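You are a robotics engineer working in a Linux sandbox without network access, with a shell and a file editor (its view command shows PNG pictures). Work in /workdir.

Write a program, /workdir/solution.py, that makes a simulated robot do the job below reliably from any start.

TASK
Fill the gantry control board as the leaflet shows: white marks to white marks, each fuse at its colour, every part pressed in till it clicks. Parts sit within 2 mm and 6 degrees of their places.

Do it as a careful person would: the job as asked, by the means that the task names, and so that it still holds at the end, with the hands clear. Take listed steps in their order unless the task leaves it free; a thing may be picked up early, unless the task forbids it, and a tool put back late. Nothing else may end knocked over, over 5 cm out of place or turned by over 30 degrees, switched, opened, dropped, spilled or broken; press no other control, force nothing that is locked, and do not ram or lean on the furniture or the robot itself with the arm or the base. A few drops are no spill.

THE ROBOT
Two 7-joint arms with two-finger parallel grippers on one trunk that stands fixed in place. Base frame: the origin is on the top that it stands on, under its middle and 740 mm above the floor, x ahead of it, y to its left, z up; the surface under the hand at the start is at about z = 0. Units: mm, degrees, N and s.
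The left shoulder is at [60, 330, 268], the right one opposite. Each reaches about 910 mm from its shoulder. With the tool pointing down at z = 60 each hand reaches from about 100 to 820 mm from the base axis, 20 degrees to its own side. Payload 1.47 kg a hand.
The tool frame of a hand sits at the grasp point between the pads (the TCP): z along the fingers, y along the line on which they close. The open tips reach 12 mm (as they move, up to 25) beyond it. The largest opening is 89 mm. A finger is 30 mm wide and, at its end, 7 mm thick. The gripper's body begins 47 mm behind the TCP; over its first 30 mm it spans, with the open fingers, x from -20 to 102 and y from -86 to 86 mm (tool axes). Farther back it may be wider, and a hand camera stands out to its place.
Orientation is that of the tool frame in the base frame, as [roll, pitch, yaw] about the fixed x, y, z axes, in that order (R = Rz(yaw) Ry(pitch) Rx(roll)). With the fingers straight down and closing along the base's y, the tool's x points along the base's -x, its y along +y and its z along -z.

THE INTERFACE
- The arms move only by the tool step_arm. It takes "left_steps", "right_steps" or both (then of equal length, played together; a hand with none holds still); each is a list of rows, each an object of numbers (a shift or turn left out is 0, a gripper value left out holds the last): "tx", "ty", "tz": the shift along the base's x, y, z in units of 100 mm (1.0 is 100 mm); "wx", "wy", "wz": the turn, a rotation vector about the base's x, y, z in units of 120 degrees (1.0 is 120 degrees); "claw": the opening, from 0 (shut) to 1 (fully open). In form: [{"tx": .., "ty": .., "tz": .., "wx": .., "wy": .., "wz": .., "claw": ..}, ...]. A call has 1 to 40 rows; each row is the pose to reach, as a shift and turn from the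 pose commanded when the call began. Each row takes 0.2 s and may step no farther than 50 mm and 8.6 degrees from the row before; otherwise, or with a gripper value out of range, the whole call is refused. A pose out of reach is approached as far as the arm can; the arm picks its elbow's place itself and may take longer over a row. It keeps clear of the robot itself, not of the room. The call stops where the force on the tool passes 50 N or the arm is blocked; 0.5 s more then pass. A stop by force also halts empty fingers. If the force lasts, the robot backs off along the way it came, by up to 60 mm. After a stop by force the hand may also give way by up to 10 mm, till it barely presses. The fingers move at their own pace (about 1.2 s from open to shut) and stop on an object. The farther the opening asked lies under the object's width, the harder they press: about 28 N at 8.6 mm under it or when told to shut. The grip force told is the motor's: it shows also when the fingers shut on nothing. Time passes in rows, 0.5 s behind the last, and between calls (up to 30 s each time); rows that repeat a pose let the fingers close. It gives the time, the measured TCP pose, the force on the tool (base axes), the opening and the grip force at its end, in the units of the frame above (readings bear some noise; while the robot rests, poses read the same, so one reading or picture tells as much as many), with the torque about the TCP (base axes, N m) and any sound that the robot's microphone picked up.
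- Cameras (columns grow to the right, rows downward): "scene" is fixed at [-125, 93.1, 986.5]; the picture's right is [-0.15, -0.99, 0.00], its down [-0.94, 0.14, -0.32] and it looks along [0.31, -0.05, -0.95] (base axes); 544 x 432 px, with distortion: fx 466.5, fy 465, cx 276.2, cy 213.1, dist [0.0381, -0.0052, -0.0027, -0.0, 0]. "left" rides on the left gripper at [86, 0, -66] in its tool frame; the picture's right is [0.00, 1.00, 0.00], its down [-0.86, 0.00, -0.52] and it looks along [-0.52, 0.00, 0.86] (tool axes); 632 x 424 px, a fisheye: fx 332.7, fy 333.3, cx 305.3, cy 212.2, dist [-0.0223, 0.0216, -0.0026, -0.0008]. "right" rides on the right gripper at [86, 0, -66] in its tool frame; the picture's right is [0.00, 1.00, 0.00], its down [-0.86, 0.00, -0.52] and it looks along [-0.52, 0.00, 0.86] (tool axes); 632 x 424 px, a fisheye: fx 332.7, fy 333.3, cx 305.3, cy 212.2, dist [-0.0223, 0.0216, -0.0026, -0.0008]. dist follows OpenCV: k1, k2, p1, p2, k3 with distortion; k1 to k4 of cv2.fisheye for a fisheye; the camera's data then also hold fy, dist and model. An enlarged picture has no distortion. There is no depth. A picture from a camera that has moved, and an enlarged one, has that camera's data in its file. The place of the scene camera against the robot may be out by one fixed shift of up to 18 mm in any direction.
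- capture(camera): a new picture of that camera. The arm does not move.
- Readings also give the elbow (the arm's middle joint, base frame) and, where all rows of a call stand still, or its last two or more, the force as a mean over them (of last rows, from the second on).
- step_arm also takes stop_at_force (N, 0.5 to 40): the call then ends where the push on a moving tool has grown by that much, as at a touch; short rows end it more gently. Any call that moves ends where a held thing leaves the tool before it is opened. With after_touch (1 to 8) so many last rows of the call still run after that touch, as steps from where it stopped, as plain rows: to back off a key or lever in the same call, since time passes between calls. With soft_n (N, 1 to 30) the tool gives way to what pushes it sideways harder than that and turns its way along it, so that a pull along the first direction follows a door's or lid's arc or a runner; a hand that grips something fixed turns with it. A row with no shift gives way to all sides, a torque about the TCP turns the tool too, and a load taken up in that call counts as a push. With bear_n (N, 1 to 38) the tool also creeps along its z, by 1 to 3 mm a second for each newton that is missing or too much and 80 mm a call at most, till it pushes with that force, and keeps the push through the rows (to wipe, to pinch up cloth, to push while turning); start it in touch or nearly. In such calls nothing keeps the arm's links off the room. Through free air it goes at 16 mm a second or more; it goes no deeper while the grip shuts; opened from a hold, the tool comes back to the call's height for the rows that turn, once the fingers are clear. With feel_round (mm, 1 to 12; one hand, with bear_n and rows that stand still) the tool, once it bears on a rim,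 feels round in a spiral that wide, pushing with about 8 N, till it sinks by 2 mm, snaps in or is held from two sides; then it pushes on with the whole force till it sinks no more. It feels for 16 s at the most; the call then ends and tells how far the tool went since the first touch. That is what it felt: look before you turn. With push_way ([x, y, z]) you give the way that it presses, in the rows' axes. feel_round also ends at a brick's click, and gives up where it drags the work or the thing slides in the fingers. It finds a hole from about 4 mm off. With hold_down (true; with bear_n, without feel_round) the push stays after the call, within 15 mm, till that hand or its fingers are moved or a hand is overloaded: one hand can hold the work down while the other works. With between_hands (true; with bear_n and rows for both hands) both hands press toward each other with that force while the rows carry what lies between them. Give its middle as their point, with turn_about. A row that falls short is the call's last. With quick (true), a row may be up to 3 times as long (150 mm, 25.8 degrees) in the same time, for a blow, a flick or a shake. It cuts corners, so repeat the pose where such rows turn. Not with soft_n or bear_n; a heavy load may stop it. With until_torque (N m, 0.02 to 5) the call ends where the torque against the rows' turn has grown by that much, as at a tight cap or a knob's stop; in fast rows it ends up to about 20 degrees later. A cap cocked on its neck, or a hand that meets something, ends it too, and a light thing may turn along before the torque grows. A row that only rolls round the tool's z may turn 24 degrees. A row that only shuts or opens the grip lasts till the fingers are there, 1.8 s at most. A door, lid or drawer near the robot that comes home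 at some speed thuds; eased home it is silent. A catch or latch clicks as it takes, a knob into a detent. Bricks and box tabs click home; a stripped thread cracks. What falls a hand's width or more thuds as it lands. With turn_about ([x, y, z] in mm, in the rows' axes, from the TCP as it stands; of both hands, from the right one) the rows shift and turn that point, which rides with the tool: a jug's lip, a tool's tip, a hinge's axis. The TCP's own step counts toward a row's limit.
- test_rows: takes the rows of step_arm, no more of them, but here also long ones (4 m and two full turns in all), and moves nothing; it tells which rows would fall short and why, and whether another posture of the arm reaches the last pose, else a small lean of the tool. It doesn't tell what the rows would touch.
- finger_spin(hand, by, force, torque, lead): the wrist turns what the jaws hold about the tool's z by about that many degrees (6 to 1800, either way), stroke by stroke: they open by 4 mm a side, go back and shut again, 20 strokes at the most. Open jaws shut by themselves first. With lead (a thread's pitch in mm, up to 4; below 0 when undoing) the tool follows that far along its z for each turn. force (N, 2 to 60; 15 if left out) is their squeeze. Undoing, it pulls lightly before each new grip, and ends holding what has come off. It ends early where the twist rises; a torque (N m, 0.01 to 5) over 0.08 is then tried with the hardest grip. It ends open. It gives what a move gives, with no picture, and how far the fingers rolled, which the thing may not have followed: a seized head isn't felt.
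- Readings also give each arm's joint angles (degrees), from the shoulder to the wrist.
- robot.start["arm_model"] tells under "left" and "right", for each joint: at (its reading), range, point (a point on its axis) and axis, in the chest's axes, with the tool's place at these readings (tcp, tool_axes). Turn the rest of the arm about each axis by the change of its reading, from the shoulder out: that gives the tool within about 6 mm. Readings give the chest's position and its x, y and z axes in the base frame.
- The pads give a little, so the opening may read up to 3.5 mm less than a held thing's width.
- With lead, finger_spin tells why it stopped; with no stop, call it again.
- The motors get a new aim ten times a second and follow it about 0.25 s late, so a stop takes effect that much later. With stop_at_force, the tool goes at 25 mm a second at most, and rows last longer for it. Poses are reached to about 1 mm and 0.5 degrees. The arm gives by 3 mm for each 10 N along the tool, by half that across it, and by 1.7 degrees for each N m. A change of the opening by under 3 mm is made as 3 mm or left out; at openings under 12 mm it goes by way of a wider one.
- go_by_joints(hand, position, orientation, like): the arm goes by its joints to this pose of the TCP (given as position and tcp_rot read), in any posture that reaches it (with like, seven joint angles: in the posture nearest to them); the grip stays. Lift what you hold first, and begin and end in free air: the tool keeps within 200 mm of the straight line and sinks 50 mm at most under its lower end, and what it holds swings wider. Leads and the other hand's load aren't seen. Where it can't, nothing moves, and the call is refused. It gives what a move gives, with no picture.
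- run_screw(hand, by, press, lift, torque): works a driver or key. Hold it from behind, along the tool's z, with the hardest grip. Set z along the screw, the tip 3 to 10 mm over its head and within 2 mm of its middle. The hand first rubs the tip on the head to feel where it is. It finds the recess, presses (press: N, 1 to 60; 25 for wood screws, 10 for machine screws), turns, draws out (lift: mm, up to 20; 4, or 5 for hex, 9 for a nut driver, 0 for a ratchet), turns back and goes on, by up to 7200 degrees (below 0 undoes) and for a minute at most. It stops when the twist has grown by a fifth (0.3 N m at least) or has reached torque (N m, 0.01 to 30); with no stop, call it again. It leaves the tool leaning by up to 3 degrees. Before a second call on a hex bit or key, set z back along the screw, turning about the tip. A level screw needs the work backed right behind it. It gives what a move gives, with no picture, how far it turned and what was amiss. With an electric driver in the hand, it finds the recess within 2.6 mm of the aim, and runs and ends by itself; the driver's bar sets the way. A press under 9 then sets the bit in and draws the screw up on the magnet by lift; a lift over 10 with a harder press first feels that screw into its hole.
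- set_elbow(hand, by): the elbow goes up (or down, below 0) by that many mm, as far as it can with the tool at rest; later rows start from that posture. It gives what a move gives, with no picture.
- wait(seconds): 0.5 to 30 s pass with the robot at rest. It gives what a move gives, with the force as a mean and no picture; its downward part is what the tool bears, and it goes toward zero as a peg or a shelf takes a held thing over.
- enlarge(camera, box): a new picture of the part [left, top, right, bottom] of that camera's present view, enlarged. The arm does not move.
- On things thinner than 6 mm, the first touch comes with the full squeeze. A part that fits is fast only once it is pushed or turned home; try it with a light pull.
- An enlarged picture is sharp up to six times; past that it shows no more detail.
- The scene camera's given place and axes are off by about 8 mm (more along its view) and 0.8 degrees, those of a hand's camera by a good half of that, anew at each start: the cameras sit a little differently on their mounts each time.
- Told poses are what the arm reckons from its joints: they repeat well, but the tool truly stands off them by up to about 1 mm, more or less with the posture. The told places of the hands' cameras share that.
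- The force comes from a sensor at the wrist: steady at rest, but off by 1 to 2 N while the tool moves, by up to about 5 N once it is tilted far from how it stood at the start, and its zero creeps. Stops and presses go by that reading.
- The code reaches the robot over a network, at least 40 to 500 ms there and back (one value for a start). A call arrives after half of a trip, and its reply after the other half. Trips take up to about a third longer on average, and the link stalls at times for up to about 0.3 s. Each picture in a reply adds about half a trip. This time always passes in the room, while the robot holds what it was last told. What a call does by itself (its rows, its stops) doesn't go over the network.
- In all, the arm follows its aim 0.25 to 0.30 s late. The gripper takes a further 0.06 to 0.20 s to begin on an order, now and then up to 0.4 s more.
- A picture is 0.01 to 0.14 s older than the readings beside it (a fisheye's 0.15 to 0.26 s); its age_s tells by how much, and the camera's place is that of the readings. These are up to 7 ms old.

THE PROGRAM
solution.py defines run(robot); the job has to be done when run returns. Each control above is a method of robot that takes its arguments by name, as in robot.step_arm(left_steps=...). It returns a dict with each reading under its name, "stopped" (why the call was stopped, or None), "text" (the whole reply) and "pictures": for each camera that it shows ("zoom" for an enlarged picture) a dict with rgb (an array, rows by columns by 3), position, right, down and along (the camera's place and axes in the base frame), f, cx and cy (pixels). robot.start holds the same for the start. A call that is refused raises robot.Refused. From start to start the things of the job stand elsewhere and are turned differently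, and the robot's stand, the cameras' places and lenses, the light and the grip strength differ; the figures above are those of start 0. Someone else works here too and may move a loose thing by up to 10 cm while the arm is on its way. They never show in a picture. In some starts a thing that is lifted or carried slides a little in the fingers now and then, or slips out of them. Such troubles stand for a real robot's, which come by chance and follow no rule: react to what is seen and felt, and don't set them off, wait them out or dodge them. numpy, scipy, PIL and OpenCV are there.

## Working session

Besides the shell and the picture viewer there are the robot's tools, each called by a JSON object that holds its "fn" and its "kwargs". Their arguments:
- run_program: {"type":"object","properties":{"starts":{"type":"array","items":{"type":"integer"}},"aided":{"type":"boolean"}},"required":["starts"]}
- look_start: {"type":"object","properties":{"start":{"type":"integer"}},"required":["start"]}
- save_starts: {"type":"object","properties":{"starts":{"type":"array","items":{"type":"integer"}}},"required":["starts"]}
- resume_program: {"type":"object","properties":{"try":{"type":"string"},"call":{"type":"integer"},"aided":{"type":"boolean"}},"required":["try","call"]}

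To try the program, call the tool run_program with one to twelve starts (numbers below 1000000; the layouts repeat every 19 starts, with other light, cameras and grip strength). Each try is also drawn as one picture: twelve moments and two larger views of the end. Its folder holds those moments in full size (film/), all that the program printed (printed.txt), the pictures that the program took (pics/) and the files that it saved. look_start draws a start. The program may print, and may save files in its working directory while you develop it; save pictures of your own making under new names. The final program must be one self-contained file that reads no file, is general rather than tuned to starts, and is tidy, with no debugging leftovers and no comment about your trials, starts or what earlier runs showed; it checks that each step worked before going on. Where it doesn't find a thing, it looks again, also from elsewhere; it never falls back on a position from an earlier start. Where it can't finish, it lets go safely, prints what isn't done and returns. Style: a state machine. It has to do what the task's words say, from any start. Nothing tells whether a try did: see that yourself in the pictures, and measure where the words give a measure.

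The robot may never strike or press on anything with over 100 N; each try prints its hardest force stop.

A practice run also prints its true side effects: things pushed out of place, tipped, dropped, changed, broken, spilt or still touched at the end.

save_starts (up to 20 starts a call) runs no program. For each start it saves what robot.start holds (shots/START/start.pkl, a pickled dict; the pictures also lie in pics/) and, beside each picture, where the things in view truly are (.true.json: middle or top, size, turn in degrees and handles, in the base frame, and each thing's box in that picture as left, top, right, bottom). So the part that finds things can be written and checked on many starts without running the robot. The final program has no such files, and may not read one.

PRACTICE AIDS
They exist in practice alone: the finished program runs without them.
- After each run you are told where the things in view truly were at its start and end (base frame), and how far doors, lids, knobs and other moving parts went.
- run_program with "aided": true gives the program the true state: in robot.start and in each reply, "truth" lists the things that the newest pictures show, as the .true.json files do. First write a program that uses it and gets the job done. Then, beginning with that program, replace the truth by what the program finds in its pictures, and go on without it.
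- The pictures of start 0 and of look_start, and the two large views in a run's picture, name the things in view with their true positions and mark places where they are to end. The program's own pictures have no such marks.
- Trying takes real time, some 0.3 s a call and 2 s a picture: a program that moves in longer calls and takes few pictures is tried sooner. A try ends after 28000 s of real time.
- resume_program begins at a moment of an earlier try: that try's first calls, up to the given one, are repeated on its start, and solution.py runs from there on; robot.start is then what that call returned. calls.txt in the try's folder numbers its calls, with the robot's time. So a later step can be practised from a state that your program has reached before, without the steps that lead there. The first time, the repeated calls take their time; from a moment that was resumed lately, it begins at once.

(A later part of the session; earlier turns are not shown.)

{"fn": "run_program", "kwargs": {"starts": [114,115,99,123,125,127,131,132,116,136,141,111]}}

```text
start 114: the program ran to its end; ended at 947 s after 649 calls; force stops 0; side effects: none; picture: runs/057_start114/film.png
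truly, at the start (base frame, mm): purple stepper driver middle [117.0, 226.0, 12.0], turned -151.0 degrees; green terminal block middle [575.0, -215.0, 12.0], turned 99.0 degrees; purple stepper driver middle [84.0, 151.0, 12.0], turned -47.0 degrees; green terminal block middle [249.0, -136.0, 12.0], turned 177.0 degrees; purple stepper driver middle [259.0, 252.0, 12.0], turned -65.0 degrees; green terminal block middle [399.0, -85.0, 7.0], turned 84.0 degrees; red fuse middle [149.0, -100.0, 3.0], turned 109.0 degrees; blue fuse middle [161.0, -231.0, 3.0], turned 3.0 degrees; yellow fuse middle [466.0, -212.0, 3.0], turned -87.0 degrees; black relay middle [344.0, 241.0, 18.0], turned -160.0 degrees; black relay middle [147.0, 31.0, 18.0], turned 35.0 degrees; blue processor module middle [403.0, -5.0, 10.0], turned -108.0 degrees; brown capacitor middle [410.0, -118.0, 9.0], turned -81.0 degrees; control board leaflet middle [569.0, 52.0, 133.0], turned -90.0 degrees; pink parts holder middle [335.0, -195.0, 8.0], turned -90.0 degrees; white puzzle piece middle [380.0, -368.0, 16.0], turned 96.0 degrees
truly, at the end (base frame, mm): purple stepper driver middle [301.0, 77.0, 26.0], turned -89.0 degrees; green terminal block middle [351.0, 29.0, 27.0], turned -90.0 degrees; purple stepper driver middle [301.0, 29.0, 26.0], turned -90.0 degrees; green terminal block middle [351.0, 77.0, 26.0], turned -90.0 degrees; purple stepper driver middle [301.0, 125.0, 26.0], turned -90.0 degrees; green terminal block middle [351.0, 125.0, 26.0], turned -90.0 degrees; red fuse middle [245.0, 26.0, 24.0], turned -90.0 degrees; blue fuse middle [245.0, -4.0, 24.0], turned -90.0 degrees; yellow fuse middle [245.0, -34.0, 24.0], turned -90.0 degrees; black relay middle [247.0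, 128.0, 32.0], turned -90.0 degrees; black relay middle [247.0, 76.0, 32.0], turned -90.0 degrees; blue processor module middle [317.0, -58.0, 24.0], turned -90.0 degrees; brown capacitor middle [327.0, -13.0, 34.0], turned -90.0 degrees; pink puzzle piece middle [340.0, -475.0, 16.0], turned 176.0 degrees; dark output flange middle [302.0, 550.0, 26.0], turned -80.0 degrees; white puzzle piece middle [380.0, -368.0, 16.0], turned 96.0 degrees
All parts are seated.

start 115: the program ran to its end; ended at 1060 s after 708 calls; force stops 0; side effects: none; picture: runs/057_start115/film.png
truly, at the start (base frame, mm): purple stepper driver middle [491.0, 310.0, 12.0], turned -59.0 degrees; green terminal block middle [263.0, 43.0, 7.0], turned -7.0 degrees; purple stepper driver middle [179.0, 215.0, 12.0], turned 16.0 degrees; green terminal block middle [505.0, 262.0, 12.0], turned 79.0 degrees; purple stepper driver middle [144.0, 394.0, 12.0], turned 19.0 degrees; green terminal block middle [273.0, -142.0, 12.0], turned 102.0 degrees; red fuse middle [219.0, 42.0, 3.0], turned 139.0 degrees; blue fuse middle [294.0, -18.0, 3.0], turned 7.0 degrees; yellow fuse middle [201.0, -121.0, 3.0], turned -80.0 degrees; black relay middle [327.0, 357.0, 18.0], turned 24.0 degrees; black relay middle [325.0, 470.0, 18.0], turned 13.0 degrees; blue processor module middle [224.0, 374.0, 10.0], turned 157.0 degrees; brown capacitor middle [256.0, -31.0, 9.0], turned -1.0 degrees; dark output flange middle [352.0, 700.0, 26.0], turned -80.0 degrees; teal lobed disc middle [246.0, 646.0, 5.0], turned -58.0 degrees; pink parts holder middle [385.0, -45.0, 8.0], turned -90.0 degrees
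truly, at the end (base frame, mm): purple stepper driver middle [351.0, 275.0, 26.0], turned -90.0 degrees; green terminal block middle [401.0, 275.0, 26.0], turned -91.0 degrees; purple stepper driver middle [351.0, 179.0, 26.0], turned -89.0 degrees; green terminal block middle [401.0, 179.0, 26.0], turned -91.0 degrees; purple stepper driver middle [351.0, 227.0, 26.0], turned -90.0 degrees; green terminal block middle [401.0, 227.0, 26.0], turned -90.0 degrees; red fuse middle [295.0, 176.0, 24.0], turned 90.0 degrees; blue fuse middle [295.0, 146.0, 24.0], turned 90.0 degrees; yellow fuse middle [295.0, 116.0, 24.0], turned -90.0 degrees; black relay middle [297.0, 226.0, 32.0], turned -90.0 degrees; black relay middle [297.0, 278.0, 32.0], turned -90.0 degrees; blue processor module middle [367.0, 92.0, 24.0], turned -90.0 degrees; brown capacitor middle [377.0, 135.0, 34.0], turned -90.0 degrees; wooden puzzle frame middle [365.0, -490.0, 9.0], turned -90.0 degrees; pink puzzle piece middle [390.0, -325.0, 16.0], turned 176.0 degrees; red puzzle piece middle [280.0, -330.0, 16.0], turned 10.0 degrees
DRIVER Y: the right hand was stopped in row 5 (right hand): the held thing left the tool; the commanded pose is now the measured one.
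DRIVER Y: the right hand was stopped (right hand): the held thing left the tool; the commanded pose is now the measured one.
All parts are seated.

start 99: the program ran to its end; ended at 1389 s after 696 calls; force stops 0; side effects: none; picture: runs/057_start99/film.png
truly, at the start (base frame, mm): purple stepper driver middle [368.0, 275.0, 12.0], turned -123.0 degrees; green terminal block middle [449.0, -266.0, 12.0], turned 97.0 degrees; purple stepper driver middle [424.0, 258.0, 12.0], turned 77.0 degrees; green terminal block middle [403.0, -23.0, 7.0], turned 89.0 degrees; purple stepper driver middle [167.0, 234.0, 12.0], turned 119.0 degrees; green terminal block middle [426.0, -159.0, 12.0], turned -113.0 degrees; red fuse middle [132.0, 13.0, 3.0], turned 177.0 degrees; blue fuse middle [246.0, -140.0, 3.0], turned 121.0 degrees; yellow fuse middle [153.0, -71.0, 3.0], turned -120.0 degrees; black relay middle [301.0, 214.0, 18.0], turned 177.0 degrees; black relay middle [239.0, 209.0, 18.0], turned -5.0 degrees; blue processor module middle [483.0, 329.0, 10.0], turned 140.0 degrees; brown capacitor middle [438.0, -80.0, 9.0], turned 39.0 degrees; control board leaflet middle [577.0, 33.0, 133.0], turned -90.0 degrees; pink parts holder middle [335.0, -195.0, 8.0], turned -90.0 degrees; dark output flange middle [302.0, 550.0, 26.0], turned -80.0 degrees
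truly, at the end (base frame, mm): purple stepper driver middle [301.0, 125.0, 26.0], turned -90.0 degrees; green terminal block middle [351.0, 77.0, 26.0], turned -90.0 degrees; purple stepper driver middle [301.0, 29.0, 26.0], turned -90.0 degrees; green terminal block middle [351.0, 29.0, 26.0], turned -90.0 degrees; purple stepper driver middle [301.0, 77.0, 26.0], turned -90.0 degrees; green terminal block middle [351.0, 125.0, 26.0], turned -90.0 degrees; red fuse middle [245.0, 26.0, 24.0], turned -90.0 degrees; blue fuse middle [245.0, -4.0, 24.0], turned -90.0 degrees; yellow fuse middle [245.0, -34.0, 24.0], turned -90.0 degrees; black relay middle [247.0, 76.0, 32.0], turned -90.0 degrees; black relay middle [247.0, 128.0, 32.0], turned -90.0 degrees; blue processor module middle [317.0, -58.0, 24.0], turned -90.0 degrees; brown capacitor middle [327.0, -14.0, 34.0], turned -90.0 degrees; pink puzzle piece middle [340.0, -475.0, 16.0], turned 176.0 degrees; dark output flange middle [302.0, 550.0, 26.0], turned -80.0 degrees; white puzzle piece middle [380.0, -368.0, 16.0], turned 96.0 degrees
MOTOR X: the left hand was stopped (left hand): the held thing left the tool; the commanded pose is now the measured one.
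MOTOR X: the right hand was stopped in row 7 (right hand): the held thing left the tool; the commanded pose is now the measured one.
All parts are seated.

start 123: the program ran to its end; ended at 1237 s after 714 calls; force stops 0; side effects: none; picture: runs/057_start123/film.png
truly, at the start (base frame, mm): purple stepper driver middle [328.0, 309.0, 12.0], turned 8.0 degrees; green terminal block middle [84.0, -26.0, 12.0], turned -132.0 degrees; purple stepper driver middle [393.0, 114.0, 12.0], turned 21.0 degrees; green terminal block middle [413.0, -264.0, 12.0], turned -66.0 degrees; purple stepper driver middle [403.0, -94.0, 12.0], turned 169.0 degrees; green terminal block middle [265.0, -179.0, 7.0], turned -77.0 degrees; red fuse middle [243.0, -75.0, 15.0], turned 65.0 degrees; blue fuse middle [155.0, -174.0, 3.0], turned -57.0 degrees; yellow fuse middle [227.0, -147.0, 3.0], turned -110.0 degrees; black relay middle [417.0, 238.0, 18.0], turned -179.0 degrees; black relay middle [172.0, 221.0, 18.0], turned -2.0 degrees; blue processor module middle [282.0, 271.0, 10.0], turned -168.0 degrees; brown capacitor middle [202.0, -239.0, 9.0], turned -26.0 degrees; pink parts holder middle [335.0, -195.0, 8.0], turned -90.0 degrees; control board leaflet middle [564.0, 40.0, 133.0], turned -90.0 degrees; white puzzle piece middle [380.0, -368.0, 16.0], turned 96.0 degrees
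truly, at the end (base frame, mm): purple stepper driver middle [301.0, 125.0, 26.0], turned -90.0 degrees; green terminal block middle [351.0, 29.0, 26.0], turned -89.0 degrees; purple stepper driver middle [301.0, 29.0, 26.0], turned -90.0 degrees; green terminal block middle [351.0, 77.0, 26.0], turned -90.0 degrees; purple stepper driver middle [301.0, 77.0, 26.0], turned -90.0 degrees; green terminal block middle [351.0, 125.0, 26.0], turned -90.0 degrees; red fuse middle [245.0, 26.0, 24.0], turned -90.0 degrees; blue fuse middle [245.0, -4.0, 24.0], turned -90.0 degrees; yellow fuse middle [245.0, -34.0, 24.0], turned -90.0 degrees; black relay middle [247.0, 76.0, 32.0], turned -90.0 degrees; black relay middle [247.0, 128.0, 32.0], turned -91.0 degrees; blue processor module middle [317.0, -58.0, 24.0], turned -90.0 degrees; brown capacitor middle [327.0, -14.0, 34.0], turned -90.0 degrees; pink puzzle piece middle [340.0, -475.0, 16.0], turned 176.0 degrees; dark output flange middle [302.0, 550.0, 26.0], turned -80.0 degrees; white puzzle piece middle [380.0, -368.0, 16.0], turned 96.0 degrees
All parts are seated.

start 125: the program ran to its end; ended at 955 s after 625 calls; force stops 0; side effects: none; picture: runs/057_start125/film.png
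truly, at the start (base frame, mm): purple stepper driver middle [354.0, 202.0, 12.0], turned -26.0 degrees; green terminal block middle [474.0, -51.0, 12.0], turned -173.0 degrees; purple stepper driver middle [503.0, 283.0, 12.0], turned -67.0 degrees; green terminal block middle [491.0, -273.0, 12.0], turned 93.0 degrees; purple stepper driver middle [247.0, -29.0, 12.0], turned -146.0 degrees; green terminal block middle [396.0, -304.0, 12.0], turned 160.0 degrees; red fuse middle [480.0, -141.0, 3.0], turned -176.0 degrees; blue fuse middle [545.0, -214.0, 3.0], turned 23.0 degrees; yellow fuse middle [375.0, -194.0, 19.0], turned -88.0 degrees; black relay middle [179.0, 64.0, 18.0], turned 93.0 degrees; black relay middle [113.0, 258.0, 18.0], turned -75.0 degrees; blue processor module middle [223.0, 299.0, 10.0], turned 61.0 degrees; brown capacitor middle [233.0, 1.0, 9.0], turned 60.0 degrees; white puzzle piece middle [430.0, -368.0, 16.0], turned 96.0 degrees; control board leaflet middle [619.0, 42.0, 133.0], turned -91.0 degrees; pink parts holder middle [399.0, -185.0, 8.0], turned -88.0 degrees
truly, at the end (base frame, mm): purple stepper driver middle [351.0, 125.0, 26.0], turned -90.0 degrees; green terminal block middle [401.0, 77.0, 26.0], turned -90.0 degrees; purple stepper driver middle [351.0, 77.0, 26.0], turned -90.0 degrees; green terminal block middle [401.0, 29.0, 26.0], turned -90.0 degrees; purple stepper driver middle [351.0, 29.0, 26.0], turned -90.0 degrees; green terminal block middle [401.0, 125.0, 26.0], turned -90.0 degrees; red fuse middle [295.0, 26.0, 24.0], turned -90.0 degrees; blue fuse middle [295.0, -4.0, 24.0], turned -90.0 degrees; yellow fuse middle [295.0, -34.0, 24.0], turned -90.0 degrees; black relay middle [297.0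, 76.0, 32.0], turned -90.0 degrees; black relay middle [297.0, 128.0, 32.0], turned -90.0 degrees; blue processor module middle [367.0, -58.0, 24.0], turned -90.0 degrees; brown capacitor middle [377.0, -14.0, 34.0], turned -90.0 degrees; dark output flange middle [352.0, 550.0, 26.0], turned -80.0 degrees; pink puzzle piece middle [390.0, -475.0, 16.0], turned 176.0 degrees; red puzzle piece middle [280.0, -480.0, 16.0], turned 10.0 degrees
All parts are seated.

start 127: the program ran to its end; ended at 1099 s after 636 calls; force stops 0; side effects: none; picture: runs/057_start127/film.png
truly, at the start (base frame, mm): purple stepper driver middle [351.0, 304.0, 12.0], turned 60.0 degrees; green terminal block middle [102.0, -235.0, 12.0], turned -3.0 degrees; purple stepper driver middle [153.0, 86.0, 12.0], turned 9.0 degrees; green terminal block middle [203.0, -163.0, 12.0], turned -155.0 degrees; purple stepper driver middle [186.0, 209.0, 12.0], turned 81.0 degrees; green terminal block middle [432.0, -121.0, 12.0], turned -145.0 degrees; red fuse middle [212.0, -224.0, 3.0], turned -110.0 degrees; blue fuse middle [138.0, -130.0, 3.0], turned -20.0 degrees; yellow fuse middle [257.0, -310.0, 3.0], turned -146.0 degrees; black relay middle [426.0, 201.0, 18.0], turned 31.0 degrees; black relay middle [272.0, 268.0, 18.0], turned -168.0 degrees; blue processor module middle [90.0, 59.0, 10.0], turned -105.0 degrees; brown capacitor middle [414.0, -191.0, 9.0], turned 23.0 degrees; pink parts holder middle [335.0, -195.0, 8.0], turned -90.0 degrees; control board leaflet middle [562.0, 52.0, 133.0], turned -90.0 degrees; white puzzle piece middle [380.0, -368.0, 16.0], turned 96.0 degrees
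truly, at the end (base frame, mm): purple stepper driver middle [301.0, 125.0, 26.0], turned -90.0 degrees; green terminal block middle [352.0, 77.0, 27.0], turned -90.0 degrees; purple stepper driver middle [301.0, 29.0, 26.0], turned -90.0 degrees; green terminal block middle [351.0, 29.0, 26.0], turned -90.0 degrees; purple stepper driver middle [301.0, 77.0, 26.0], turned -90.0 degrees; green terminal block middle [351.0, 125.0, 26.0], turned -90.0 degrees; red fuse middle [245.0, 26.0, 24.0], turned -90.0 degrees; blue fuse middle [245.0, -4.0, 24.0], turned -90.0 degrees; yellow fuse middle [245.0, -34.0, 24.0], turned -90.0 degrees; black relay middle [247.0, 76.0, 32.0], turned -90.0 degrees; black relay middle [247.0, 128.0, 32.0], turned -90.0 degrees; blue processor module middle [317.0, -58.0, 24.0], turned -90.0 degrees; brown capacitor middle [327.0, -14.0, 34.0], turned -90.0 degrees; pink puzzle piece middle [340.0, -475.0, 16.0], turned 176.0 degrees; dark output flange middle [302.0, 550.0, 26.0], turned -80.0 degrees; white puzzle piece middle [380.0, -368.0, 16.0], turned 96.0 degrees
DRIVER X: the right hand was stopped (right hand): the held thing left the tool; the commanded pose is now the measured one.
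All parts are seated.

start 131: the program ran to its end; ended at 1057 s after 566 calls; force stops 0; side effects: none; picture: runs/057_start131/film.png
truly, at the start (base frame, mm): purple stepper driver middle [363.0, 260.0, 12.0], turned -98.0 degrees; green terminal block middle [252.0, -242.0, 12.0], turned -77.0 degrees; purple stepper driver middle [413.0, 341.0, 12.0], turned -53.0 degrees; green terminal block middle [229.0, 73.0, 12.0], turned -170.0 degrees; purple stepper driver middle [187.0, 178.0, 12.0], turned 133.0 degrees; green terminal block middle [547.0, -221.0, 12.0], turned -64.0 degrees; red fuse middle [300.0, -95.0, 3.0], turned 21.0 degrees; blue fuse middle [464.0, -88.0, 3.0], turned -155.0 degrees; yellow fuse middle [361.0, -153.0, 19.0], turned -90.0 degrees; black relay middle [488.0, 128.0, 18.0], turned 33.0 degrees; black relay middle [285.0, 344.0, 18.0], turned 1.0 degrees; blue processor module middle [216.0, 372.0, 10.0], turned -161.0 degrees; brown capacitor middle [204.0, -135.0, 9.0], turned 157.0 degrees; pink parts holder middle [385.0, -145.0, 8.0], turned -90.0 degrees; control board leaflet middle [628.0, 126.0, 133.0], turned -92.0 degrees; white puzzle piece middle [430.0, -318.0, 16.0], turned 96.0 degrees
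truly, at the end (base frame, mm): purple stepper driver middle [351.0, 127.0, 26.0], turned -90.0 degrees; green terminal block middle [401.0, 127.0, 26.0], turned -90.0 degrees; purple stepper driver middle [351.0, 175.0, 26.0], turned -90.0 degrees; green terminal block middle [401.0, 175.0, 26.0], turned -90.0 degrees; purple stepper driver middle [351.0, 79.0, 26.0], turned -90.0 degrees; green terminal block middle [401.0, 79.0, 26.0], turned -90.0 degrees; red fuse middle [295.0, 76.0, 24.0], turned -90.0 degrees; blue fuse middle [295.0, 46.0, 24.0], turned 90.0 degrees; yellow fuse middle [295.0, 16.0, 24.0], turned -90.0 degrees; black relay middle [297.0, 126.0, 32.0], turned -90.0 degrees; black relay middle [297.0, 178.0, 32.0], turned -90.0 degrees; blue processor module middle [367.0, -8.0, 24.0], turned -90.0 degrees; brown capacitor middle [377.0, 36.0, 34.0], turned -90.0 degrees; pink puzzle piece middle [390.0, -425.0, 16.0], turned 176.0 degrees; red puzzle piece middle [280.0, -430.0, 16.0], turned 10.0 degrees; dark output flange middle [352.0, 600.0, 26.0], turned -80.0 degrees
All parts are seated.

start 132: the program ran to its end; ended at 1066 s after 695 calls; force stops 0; side effects: none; picture: runs/057_start132/film.png
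truly, at the start (base frame, mm): purple stepper driver middle [177.0, 349.0, 12.0], turned -52.0 degrees; green terminal block middle [187.0, -49.0, 12.0], turned -104.0 degrees; purple stepper driver middle [408.0, 443.0, 12.0], turned 10.0 degrees; green terminal block middle [172.0, 81.0, 12.0], turned 130.0 degrees; purple stepper driver middle [204.0, 167.0, 12.0], turned 4.0 degrees; green terminal block middle [464.0, -120.0, 12.0], turned -53.0 degrees; red fuse middle [216.0, 9.0, 3.0], turned 142.0 degrees; blue fuse middle [330.0, -31.0, 9.0], turned -31.0 degrees; yellow fuse middle [314.0, -110.0, 3.0], turned 143.0 degrees; black relay middle [229.0, 318.0, 18.0], turned -4.0 degrees; black relay middle [340.0, 401.0, 18.0], turned -38.0 degrees; blue processor module middle [153.0, 426.0, 10.0], turned -107.0 degrees; brown capacitor middle [491.0, 78.0, 9.0], turned 56.0 degrees; control board leaflet middle [604.0, 89.0, 133.0], turned -90.0 degrees; dark output flange middle [352.0, 650.0, 26.0], turned -80.0 degrees; teal lobed disc middle [246.0, 596.0, 5.0], turned -58.0 degrees
truly, at the end (base frame, mm): purple stepper driver middle [351.0, 177.0, 26.0], turned -90.0 degrees; green terminal block middle [401.0, 129.0, 27.0], turned -90.0 degrees; purple stepper driver middle [351.0, 225.0, 26.0], turned -90.0 degrees; green terminal block middle [401.0, 225.0, 26.0], turned -90.0 degrees; purple stepper driver middle [351.0, 129.0, 26.0], turned -90.0 degrees; green terminal block middle [401.0, 177.0, 26.0], turned -90.0 degrees; red fuse middle [295.0, 126.0, 24.0], turned 90.0 degrees; blue fuse middle [295.0, 96.0, 24.0], turned -90.0 degrees; yellow fuse middle [295.0, 66.0, 24.0], turned -90.0 degrees; black relay middle [297.0,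 228.0, 33.0], turned -90.0 degrees; black relay middle [297.0, 176.0, 32.0], turned -90.0 degrees; blue processor module middle [367.0, 42.0, 24.0], turned -90.0 degrees; brown capacitor middle [377.0, 86.0, 34.0], turned -90.0 degrees; pink puzzle piece middle [390.0, -375.0, 16.0], turned 176.0 degrees; wooden puzzle frame middle [365.0, -540.0, 9.0], turned -90.0 degrees; red puzzle piece middle [280.0, -380.0, 16.0], turned 10.0 degrees
All parts are seated.

start 116: the program ran to its end; ended at 1171 s after 662 calls; force stops 0; side effects: none; picture: runs/057_start116/film.png
truly, at the start (base frame, mm): purple stepper driver middle [358.0, 300.0, 12.0], turned -124.0 degrees; green terminal block middle [140.0, -220.0, 12.0], turned 13.0 degrees; purple stepper driver middle [228.0, 243.0, 12.0], turned 150.0 degrees; green terminal block middle [404.0, -42.0, 12.0], turned 135.0 degrees; purple stepper driver middle [163.0, 160.0, 12.0], turned 71.0 degrees; green terminal block middle [411.0, 86.0, 12.0], turned -14.0 degrees; red fuse middle [230.0, -127.0, 3.0], turned -50.0 degrees; blue fuse middle [364.0, -93.0, 6.0], turned 90.0 degrees; yellow fuse middle [466.0, -203.0, 3.0], turned 54.0 degrees; black relay middle [311.0, 236.0, 18.0], turned -142.0 degrees; black relay middle [297.0, 292.0, 18.0], turned -50.0 degrees; blue processor module middle [337.0, 373.0, 10.0], turned -17.0 degrees; brown capacitor middle [456.0, -258.0, 9.0], turned 26.0 degrees; control board leaflet middle [576.0, 56.0, 133.0], turned -91.0 degrees; pink parts holder middle [335.0, -195.0, 8.0], turned -90.0 degrees; white puzzle piece middle [380.0, -368.0, 16.0], turned 96.0 degrees
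truly, at the end (base frame, mm): purple stepper driver middle [301.0, 77.0, 26.0], turned -90.0 degrees; green terminal block middle [351.0, 29.0, 26.0], turned -89.0 degrees; purple stepper driver middle [301.0, 125.0, 26.0], turned -90.0 degrees; green terminal block middle [351.0, 77.0, 26.0], turned -90.0 degrees; purple stepper driver middle [301.0, 29.0, 26.0], turned -90.0 degrees; green terminal block middle [351.0, 125.0, 26.0], turned -90.0 degrees; red fuse middle [245.0, 26.0, 24.0], turned -90.0 degrees; blue fuse middle [245.0, -4.0, 24.0], turned 90.0 degrees; yellow fuse middle [245.0, -34.0, 24.0], turned -90.0 degrees; black relay middle [247.0, 76.0, 32.0], turned -90.0 degrees; black relay middle [247.0, 128.0, 32.0], turned -90.0 degrees; blue processor module middle [317.0, -58.0, 24.0], turned -90.0 degrees; brown capacitor middle [327.0, -14.0, 34.0], turned -90.0 degrees; pink puzzle piece middle [340.0, -475.0, 16.0], turned 176.0 degrees; dark output flange middle [302.0, 550.0, 26.0], turned -80.0 degrees; white puzzle piece middle [380.0, -368.0, 16.0], turned 96.0 degrees
15 A: the right hand was stopped in row 7 (right hand): the held thing left the tool; the commanded pose is now the measured one.
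All parts are seated.

start 136: the program ran to its end; ended at 1017 s after 645 calls; force stops 0; side effects: none; picture: runs/057_start136/film.png
truly, at the start (base frame, mm): purple stepper driver middle [441.0, 289.0, 12.0], turned -100.0 degrees; green terminal block middle [391.0, 22.0, 12.0], turned -139.0 degrees; purple stepper driver middle [124.0, 221.0, 12.0], turned 46.0 degrees; green terminal block middle [372.0, -113.0, 7.0], turned -177.0 degrees; purple stepper driver middle [183.0, 56.0, 12.0], turned -152.0 degrees; green terminal block middle [382.0, -160.0, 12.0], turned 168.0 degrees; red fuse middle [244.0, 48.0, 15.0], turned 84.0 degrees; blue fuse middle [434.0, -15.0, 3.0], turned -148.0 degrees; yellow fuse middle [237.0, -132.0, 10.0], turned 159.0 degrees; black relay middle [370.0, 276.0, 18.0], turned -155.0 degrees; black relay middle [184.0, 131.0, 18.0], turned 30.0 degrees; blue processor module middle [28.0, 139.0, 10.0], turned 153.0 degrees; brown capacitor middle [406.0, -267.0, 9.0], turned -91.0 degrees; control board leaflet middle [579.0, 36.0, 133.0], turned -90.0 degrees; pink parts holder middle [216.0, -232.0, 8.0], turned -64.0 degrees; white puzzle piece middle [380.0, -368.0, 16.0], turned 96.0 degrees
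truly, at the end (base frame, mm): purple stepper driver middle [301.0, 29.0, 26.0], turned -90.0 degrees; green terminal block middle [351.0, 77.0, 26.0], turned -90.0 degrees; purple stepper driver middle [301.0, 125.0, 26.0], turned -90.0 degrees; green terminal block middle [351.0, 29.0, 26.0], turned -90.0 degrees; purple stepper driver middle [301.0, 77.0, 26.0], turned -90.0 degrees; green terminal block middle [351.0, 125.0, 26.0], turned -90.0 degrees; red fuse middle [245.0, 26.0, 24.0], turned -90.0 degrees; blue fuse middle [245.0, -4.0, 24.0], turned -90.0 degrees; yellow fuse middle [245.0, -34.0, 24.0], turned 90.0 degrees; black relay middle [247.0, 76.0, 32.0], turned -90.0 degrees; black relay middle [247.0, 128.0, 32.0], turned -90.0 degrees; blue processor module middle [317.0, -58.0, 24.0], turned -90.0 degrees; brown capacitor middle [327.0, -14.0, 34.0], turned -90.0 degrees; pink puzzle piece middle [340.0, -475.0, 16.0], turned 176.0 degrees; dark output flange middle [302.0, 550.0, 26.0], turned -80.0 degrees; white puzzle piece middle [380.0, -368.0, 16.0], turned 96.0 degrees
All parts are seated.

start 141: the program ran to its end; ended at 1055 s after 683 calls; force stops 0; side effects: none; picture: runs/057_start141/film.png
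truly, at the start (base frame, mm): purple stepper driver middle [334.0, 371.0, 12.0], turned 17.0 degrees; green terminal block middle [560.0, -120.0, 12.0], turned -26.0 degrees; purple stepper driver middle [183.0, 269.0, 12.0], turned -90.0 degrees; green terminal block middle [240.0, 47.0, 12.0], turned -63.0 degrees; purple stepper driver middle [245.0, 354.0, 12.0], turned 112.0 degrees; green terminal block middle [466.0, 145.0, 12.0], turned 179.0 degrees; red fuse middle [401.0, 76.0, 15.0], turned 108.0 degrees; blue fuse middle [338.0, 61.0, 8.0], turned 90.0 degrees; yellow fuse middle [461.0, 87.0, 3.0], turned 17.0 degrees; black relay middle [319.0, 431.0, 18.0], turned 30.0 degrees; black relay middle [150.0, 402.0, 18.0], turned -94.0 degrees; blue processor module middle [434.0, 384.0, 10.0], turned -53.0 degrees; brown capacitor middle [202.0, -56.0, 9.0], turned 170.0 degrees; control board leaflet middle [607.0, 128.0, 133.0], turned -89.0 degrees; pink parts holder middle [385.0, -45.0, 8.0], turned -90.0 degrees; white puzzle piece middle [430.0, -218.0, 16.0], turned 96.0 degrees
truly, at the end (base frame, mm): purple stepper driver middle [351.0, 275.0, 26.0], turned -90.0 degrees; green terminal block middle [401.0, 179.0, 26.0], turned -90.0 degrees; purple stepper driver middle [351.0, 179.0, 26.0], turned -90.0 degrees; green terminal block middle [401.0, 275.0, 27.0], turned -90.0 degrees; purple stepper driver middle [351.0, 227.0, 26.0], turned -90.0 degrees; green terminal block middle [401.0, 227.0, 26.0], turned -90.0 degrees; red fuse middle [295.0, 176.0, 24.0], turned 90.0 degrees; blue fuse middle [295.0, 146.0, 24.0], turned 90.0 degrees; yellow fuse middle [295.0, 116.0, 24.0], turned -90.0 degrees; black relay middle [297.0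, 226.0, 32.0], turned -90.0 degrees; black relay middle [297.0, 278.0, 33.0], turned -90.0 degrees; blue processor module middle [367.0, 92.0, 24.0], turned -90.0 degrees; brown capacitor middle [377.0, 135.0, 34.0], turned -90.0 degrees; wooden puzzle frame middle [365.0, -490.0, 9.0], turned -90.0 degrees; pink puzzle piece middle [390.0, -325.0, 16.0], turned 176.0 degrees; red puzzle piece middle [280.0, -330.0, 16.0], turned 10.0 degrees
All parts are seated.

start 111: the program ran to its end; ended at 879 s after 603 calls; force stops 0; side effects: none; picture: runs/057_start111/film.png
truly, at the start (base frame, mm): purple stepper driver middle [383.0, 435.0, 12.0], turned 6.0 degrees; green terminal block middle [479.0, 147.0, 12.0], turned 111.0 degrees; purple stepper driver middle [349.0, 328.0, 12.0], turned 52.0 degrees; green terminal block middle [263.0, -175.0, 12.0], turned -77.0 degrees; purple stepper driver middle [176.0, 75.0, 12.0], turned -64.0 degrees; green terminal block middle [142.0, -57.0, 12.0], turned 7.0 degrees; red fuse middle [273.0, 56.0, 15.0], turned 23.0 degrees; blue fuse middle [276.0, -107.0, 3.0], turned -175.0 degrees; yellow fuse middle [188.0, 26.0, 3.0], turned -66.0 degrees; black relay middle [165.0, 190.0, 18.0], turned -44.0 degrees; black relay middle [286.0, 374.0, 18.0], turned -9.0 degrees; blue processor module middle [227.0, 193.0, 10.0], turned 118.0 degrees; brown capacitor middle [418.0, -182.0, 9.0], turned -5.0 degrees; pink parts holder middle [385.0, -95.0, 8.0], turned -90.0 degrees; white puzzle piece middle [430.0, -268.0, 16.0], turned 96.0 degrees; green puzzle piece middle [295.0, -268.0, 16.0], turned -8.0 degrees
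truly, at the end (base frame, mm): purple stepper driver middle [351.0, 225.0, 26.0], turned -90.0 degrees; green terminal block middle [401.0, 129.0, 26.0], turned -90.0 degrees; purple stepper driver middle [351.0, 129.0, 26.0], turned -90.0 degrees; green terminal block middle [401.0, 225.0, 26.0], turned -90.0 degrees; purple stepper driver middle [351.0, 177.0, 26.0], turned -90.0 degrees; green terminal block middle [401.0, 177.0, 26.0], turned -90.0 degrees; red fuse middle [295.0, 126.0, 24.0], turned -90.0 degrees; blue fuse middle [295.0, 96.0, 24.0], turned -90.0 degrees; yellow fuse middle [295.0, 66.0, 24.0], turned -90.0 degrees; black relay middle [297.0, 228.0, 32.0], turned -90.0 degrees; black relay middle [297.0, 176.0, 33.0], turned -90.0 degrees; blue processor module middle [367.0, 42.0, 24.0], turned -90.0 degrees; brown capacitor middle [377.0, 86.0, 34.0], turned -90.0 degrees; pink puzzle piece middle [390.0, -375.0, 16.0], turned 176.0 degrees; wooden puzzle frame middle [365.0, -540.0, 9.0], turned -90.0 degrees; red puzzle piece middle [280.0, -380.0, 16.0], turned 10.0 degrees
All parts are seated.
```

View /workdir/runs/057_start127/film.png

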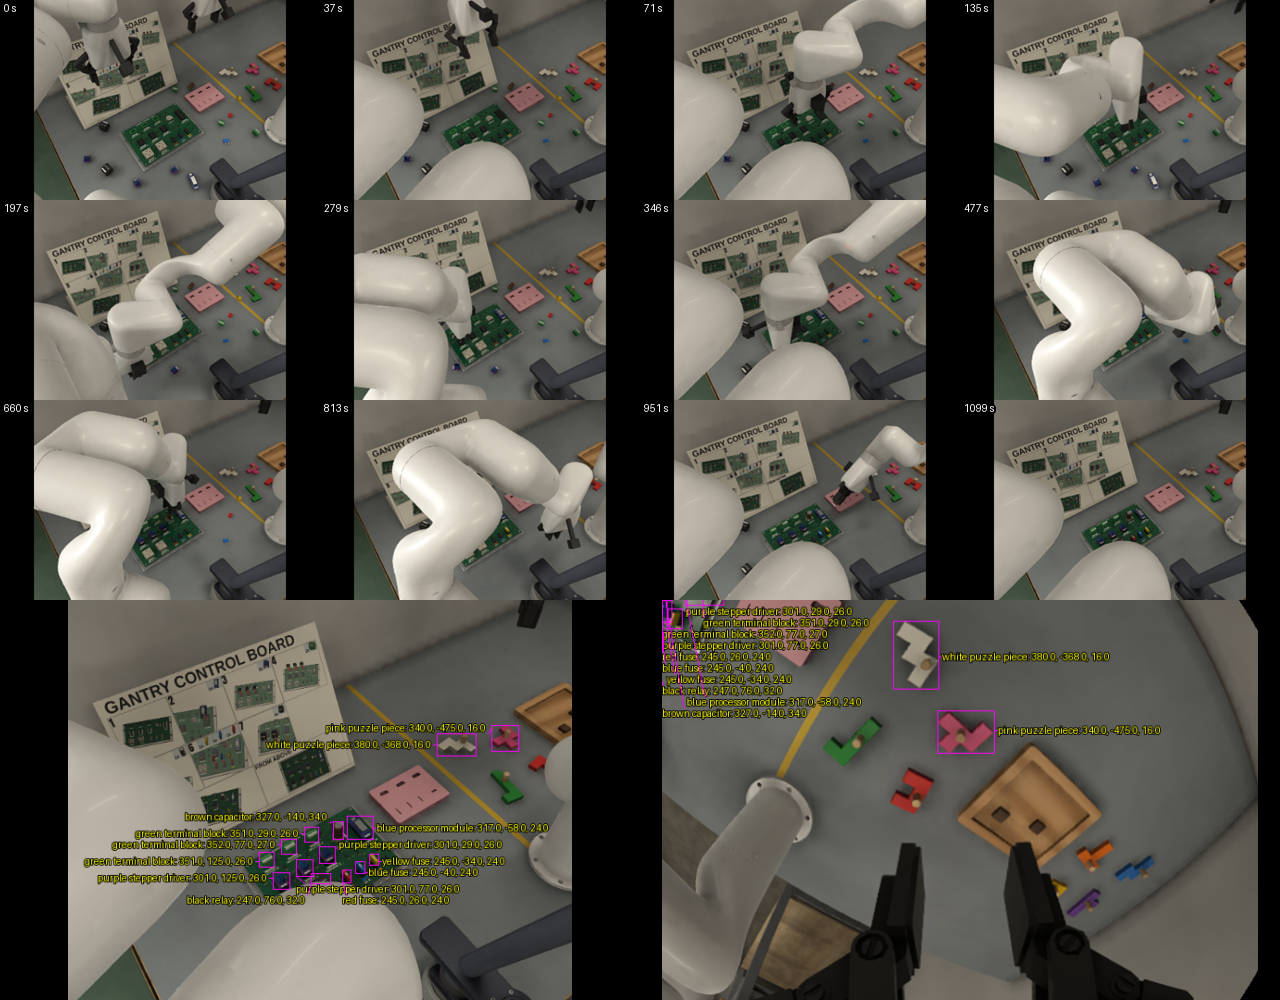

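```bash
cd /workdir; sed -n '100,104p' runs/057_start127/calls.txt | cut -c1-200; for d in runs/057_*; do echo $d $(grep -c -i click $d/calls.txt) $(grep -c feel_round $d/calls.txt); done
```

```text
100 172.9 s enlarge
101 175.6 s step_arm
102 177.8 s go_by_joints
103 179.9 s go_by_joints
104 182.8 s go_by_joints
runs/057_start111 0 0
runs/057_start114 0 0
runs/057_start115 0 0
runs/057_start116 0 0
runs/057_start123 0 0
runs/057_start125 0 0
runs/057_start127 0 0
runs/057_start131 0 0
runs/057_start132 0 0
runs/057_start136 0 0
runs/057_start141 0 0
runs/057_start99 0 0
```

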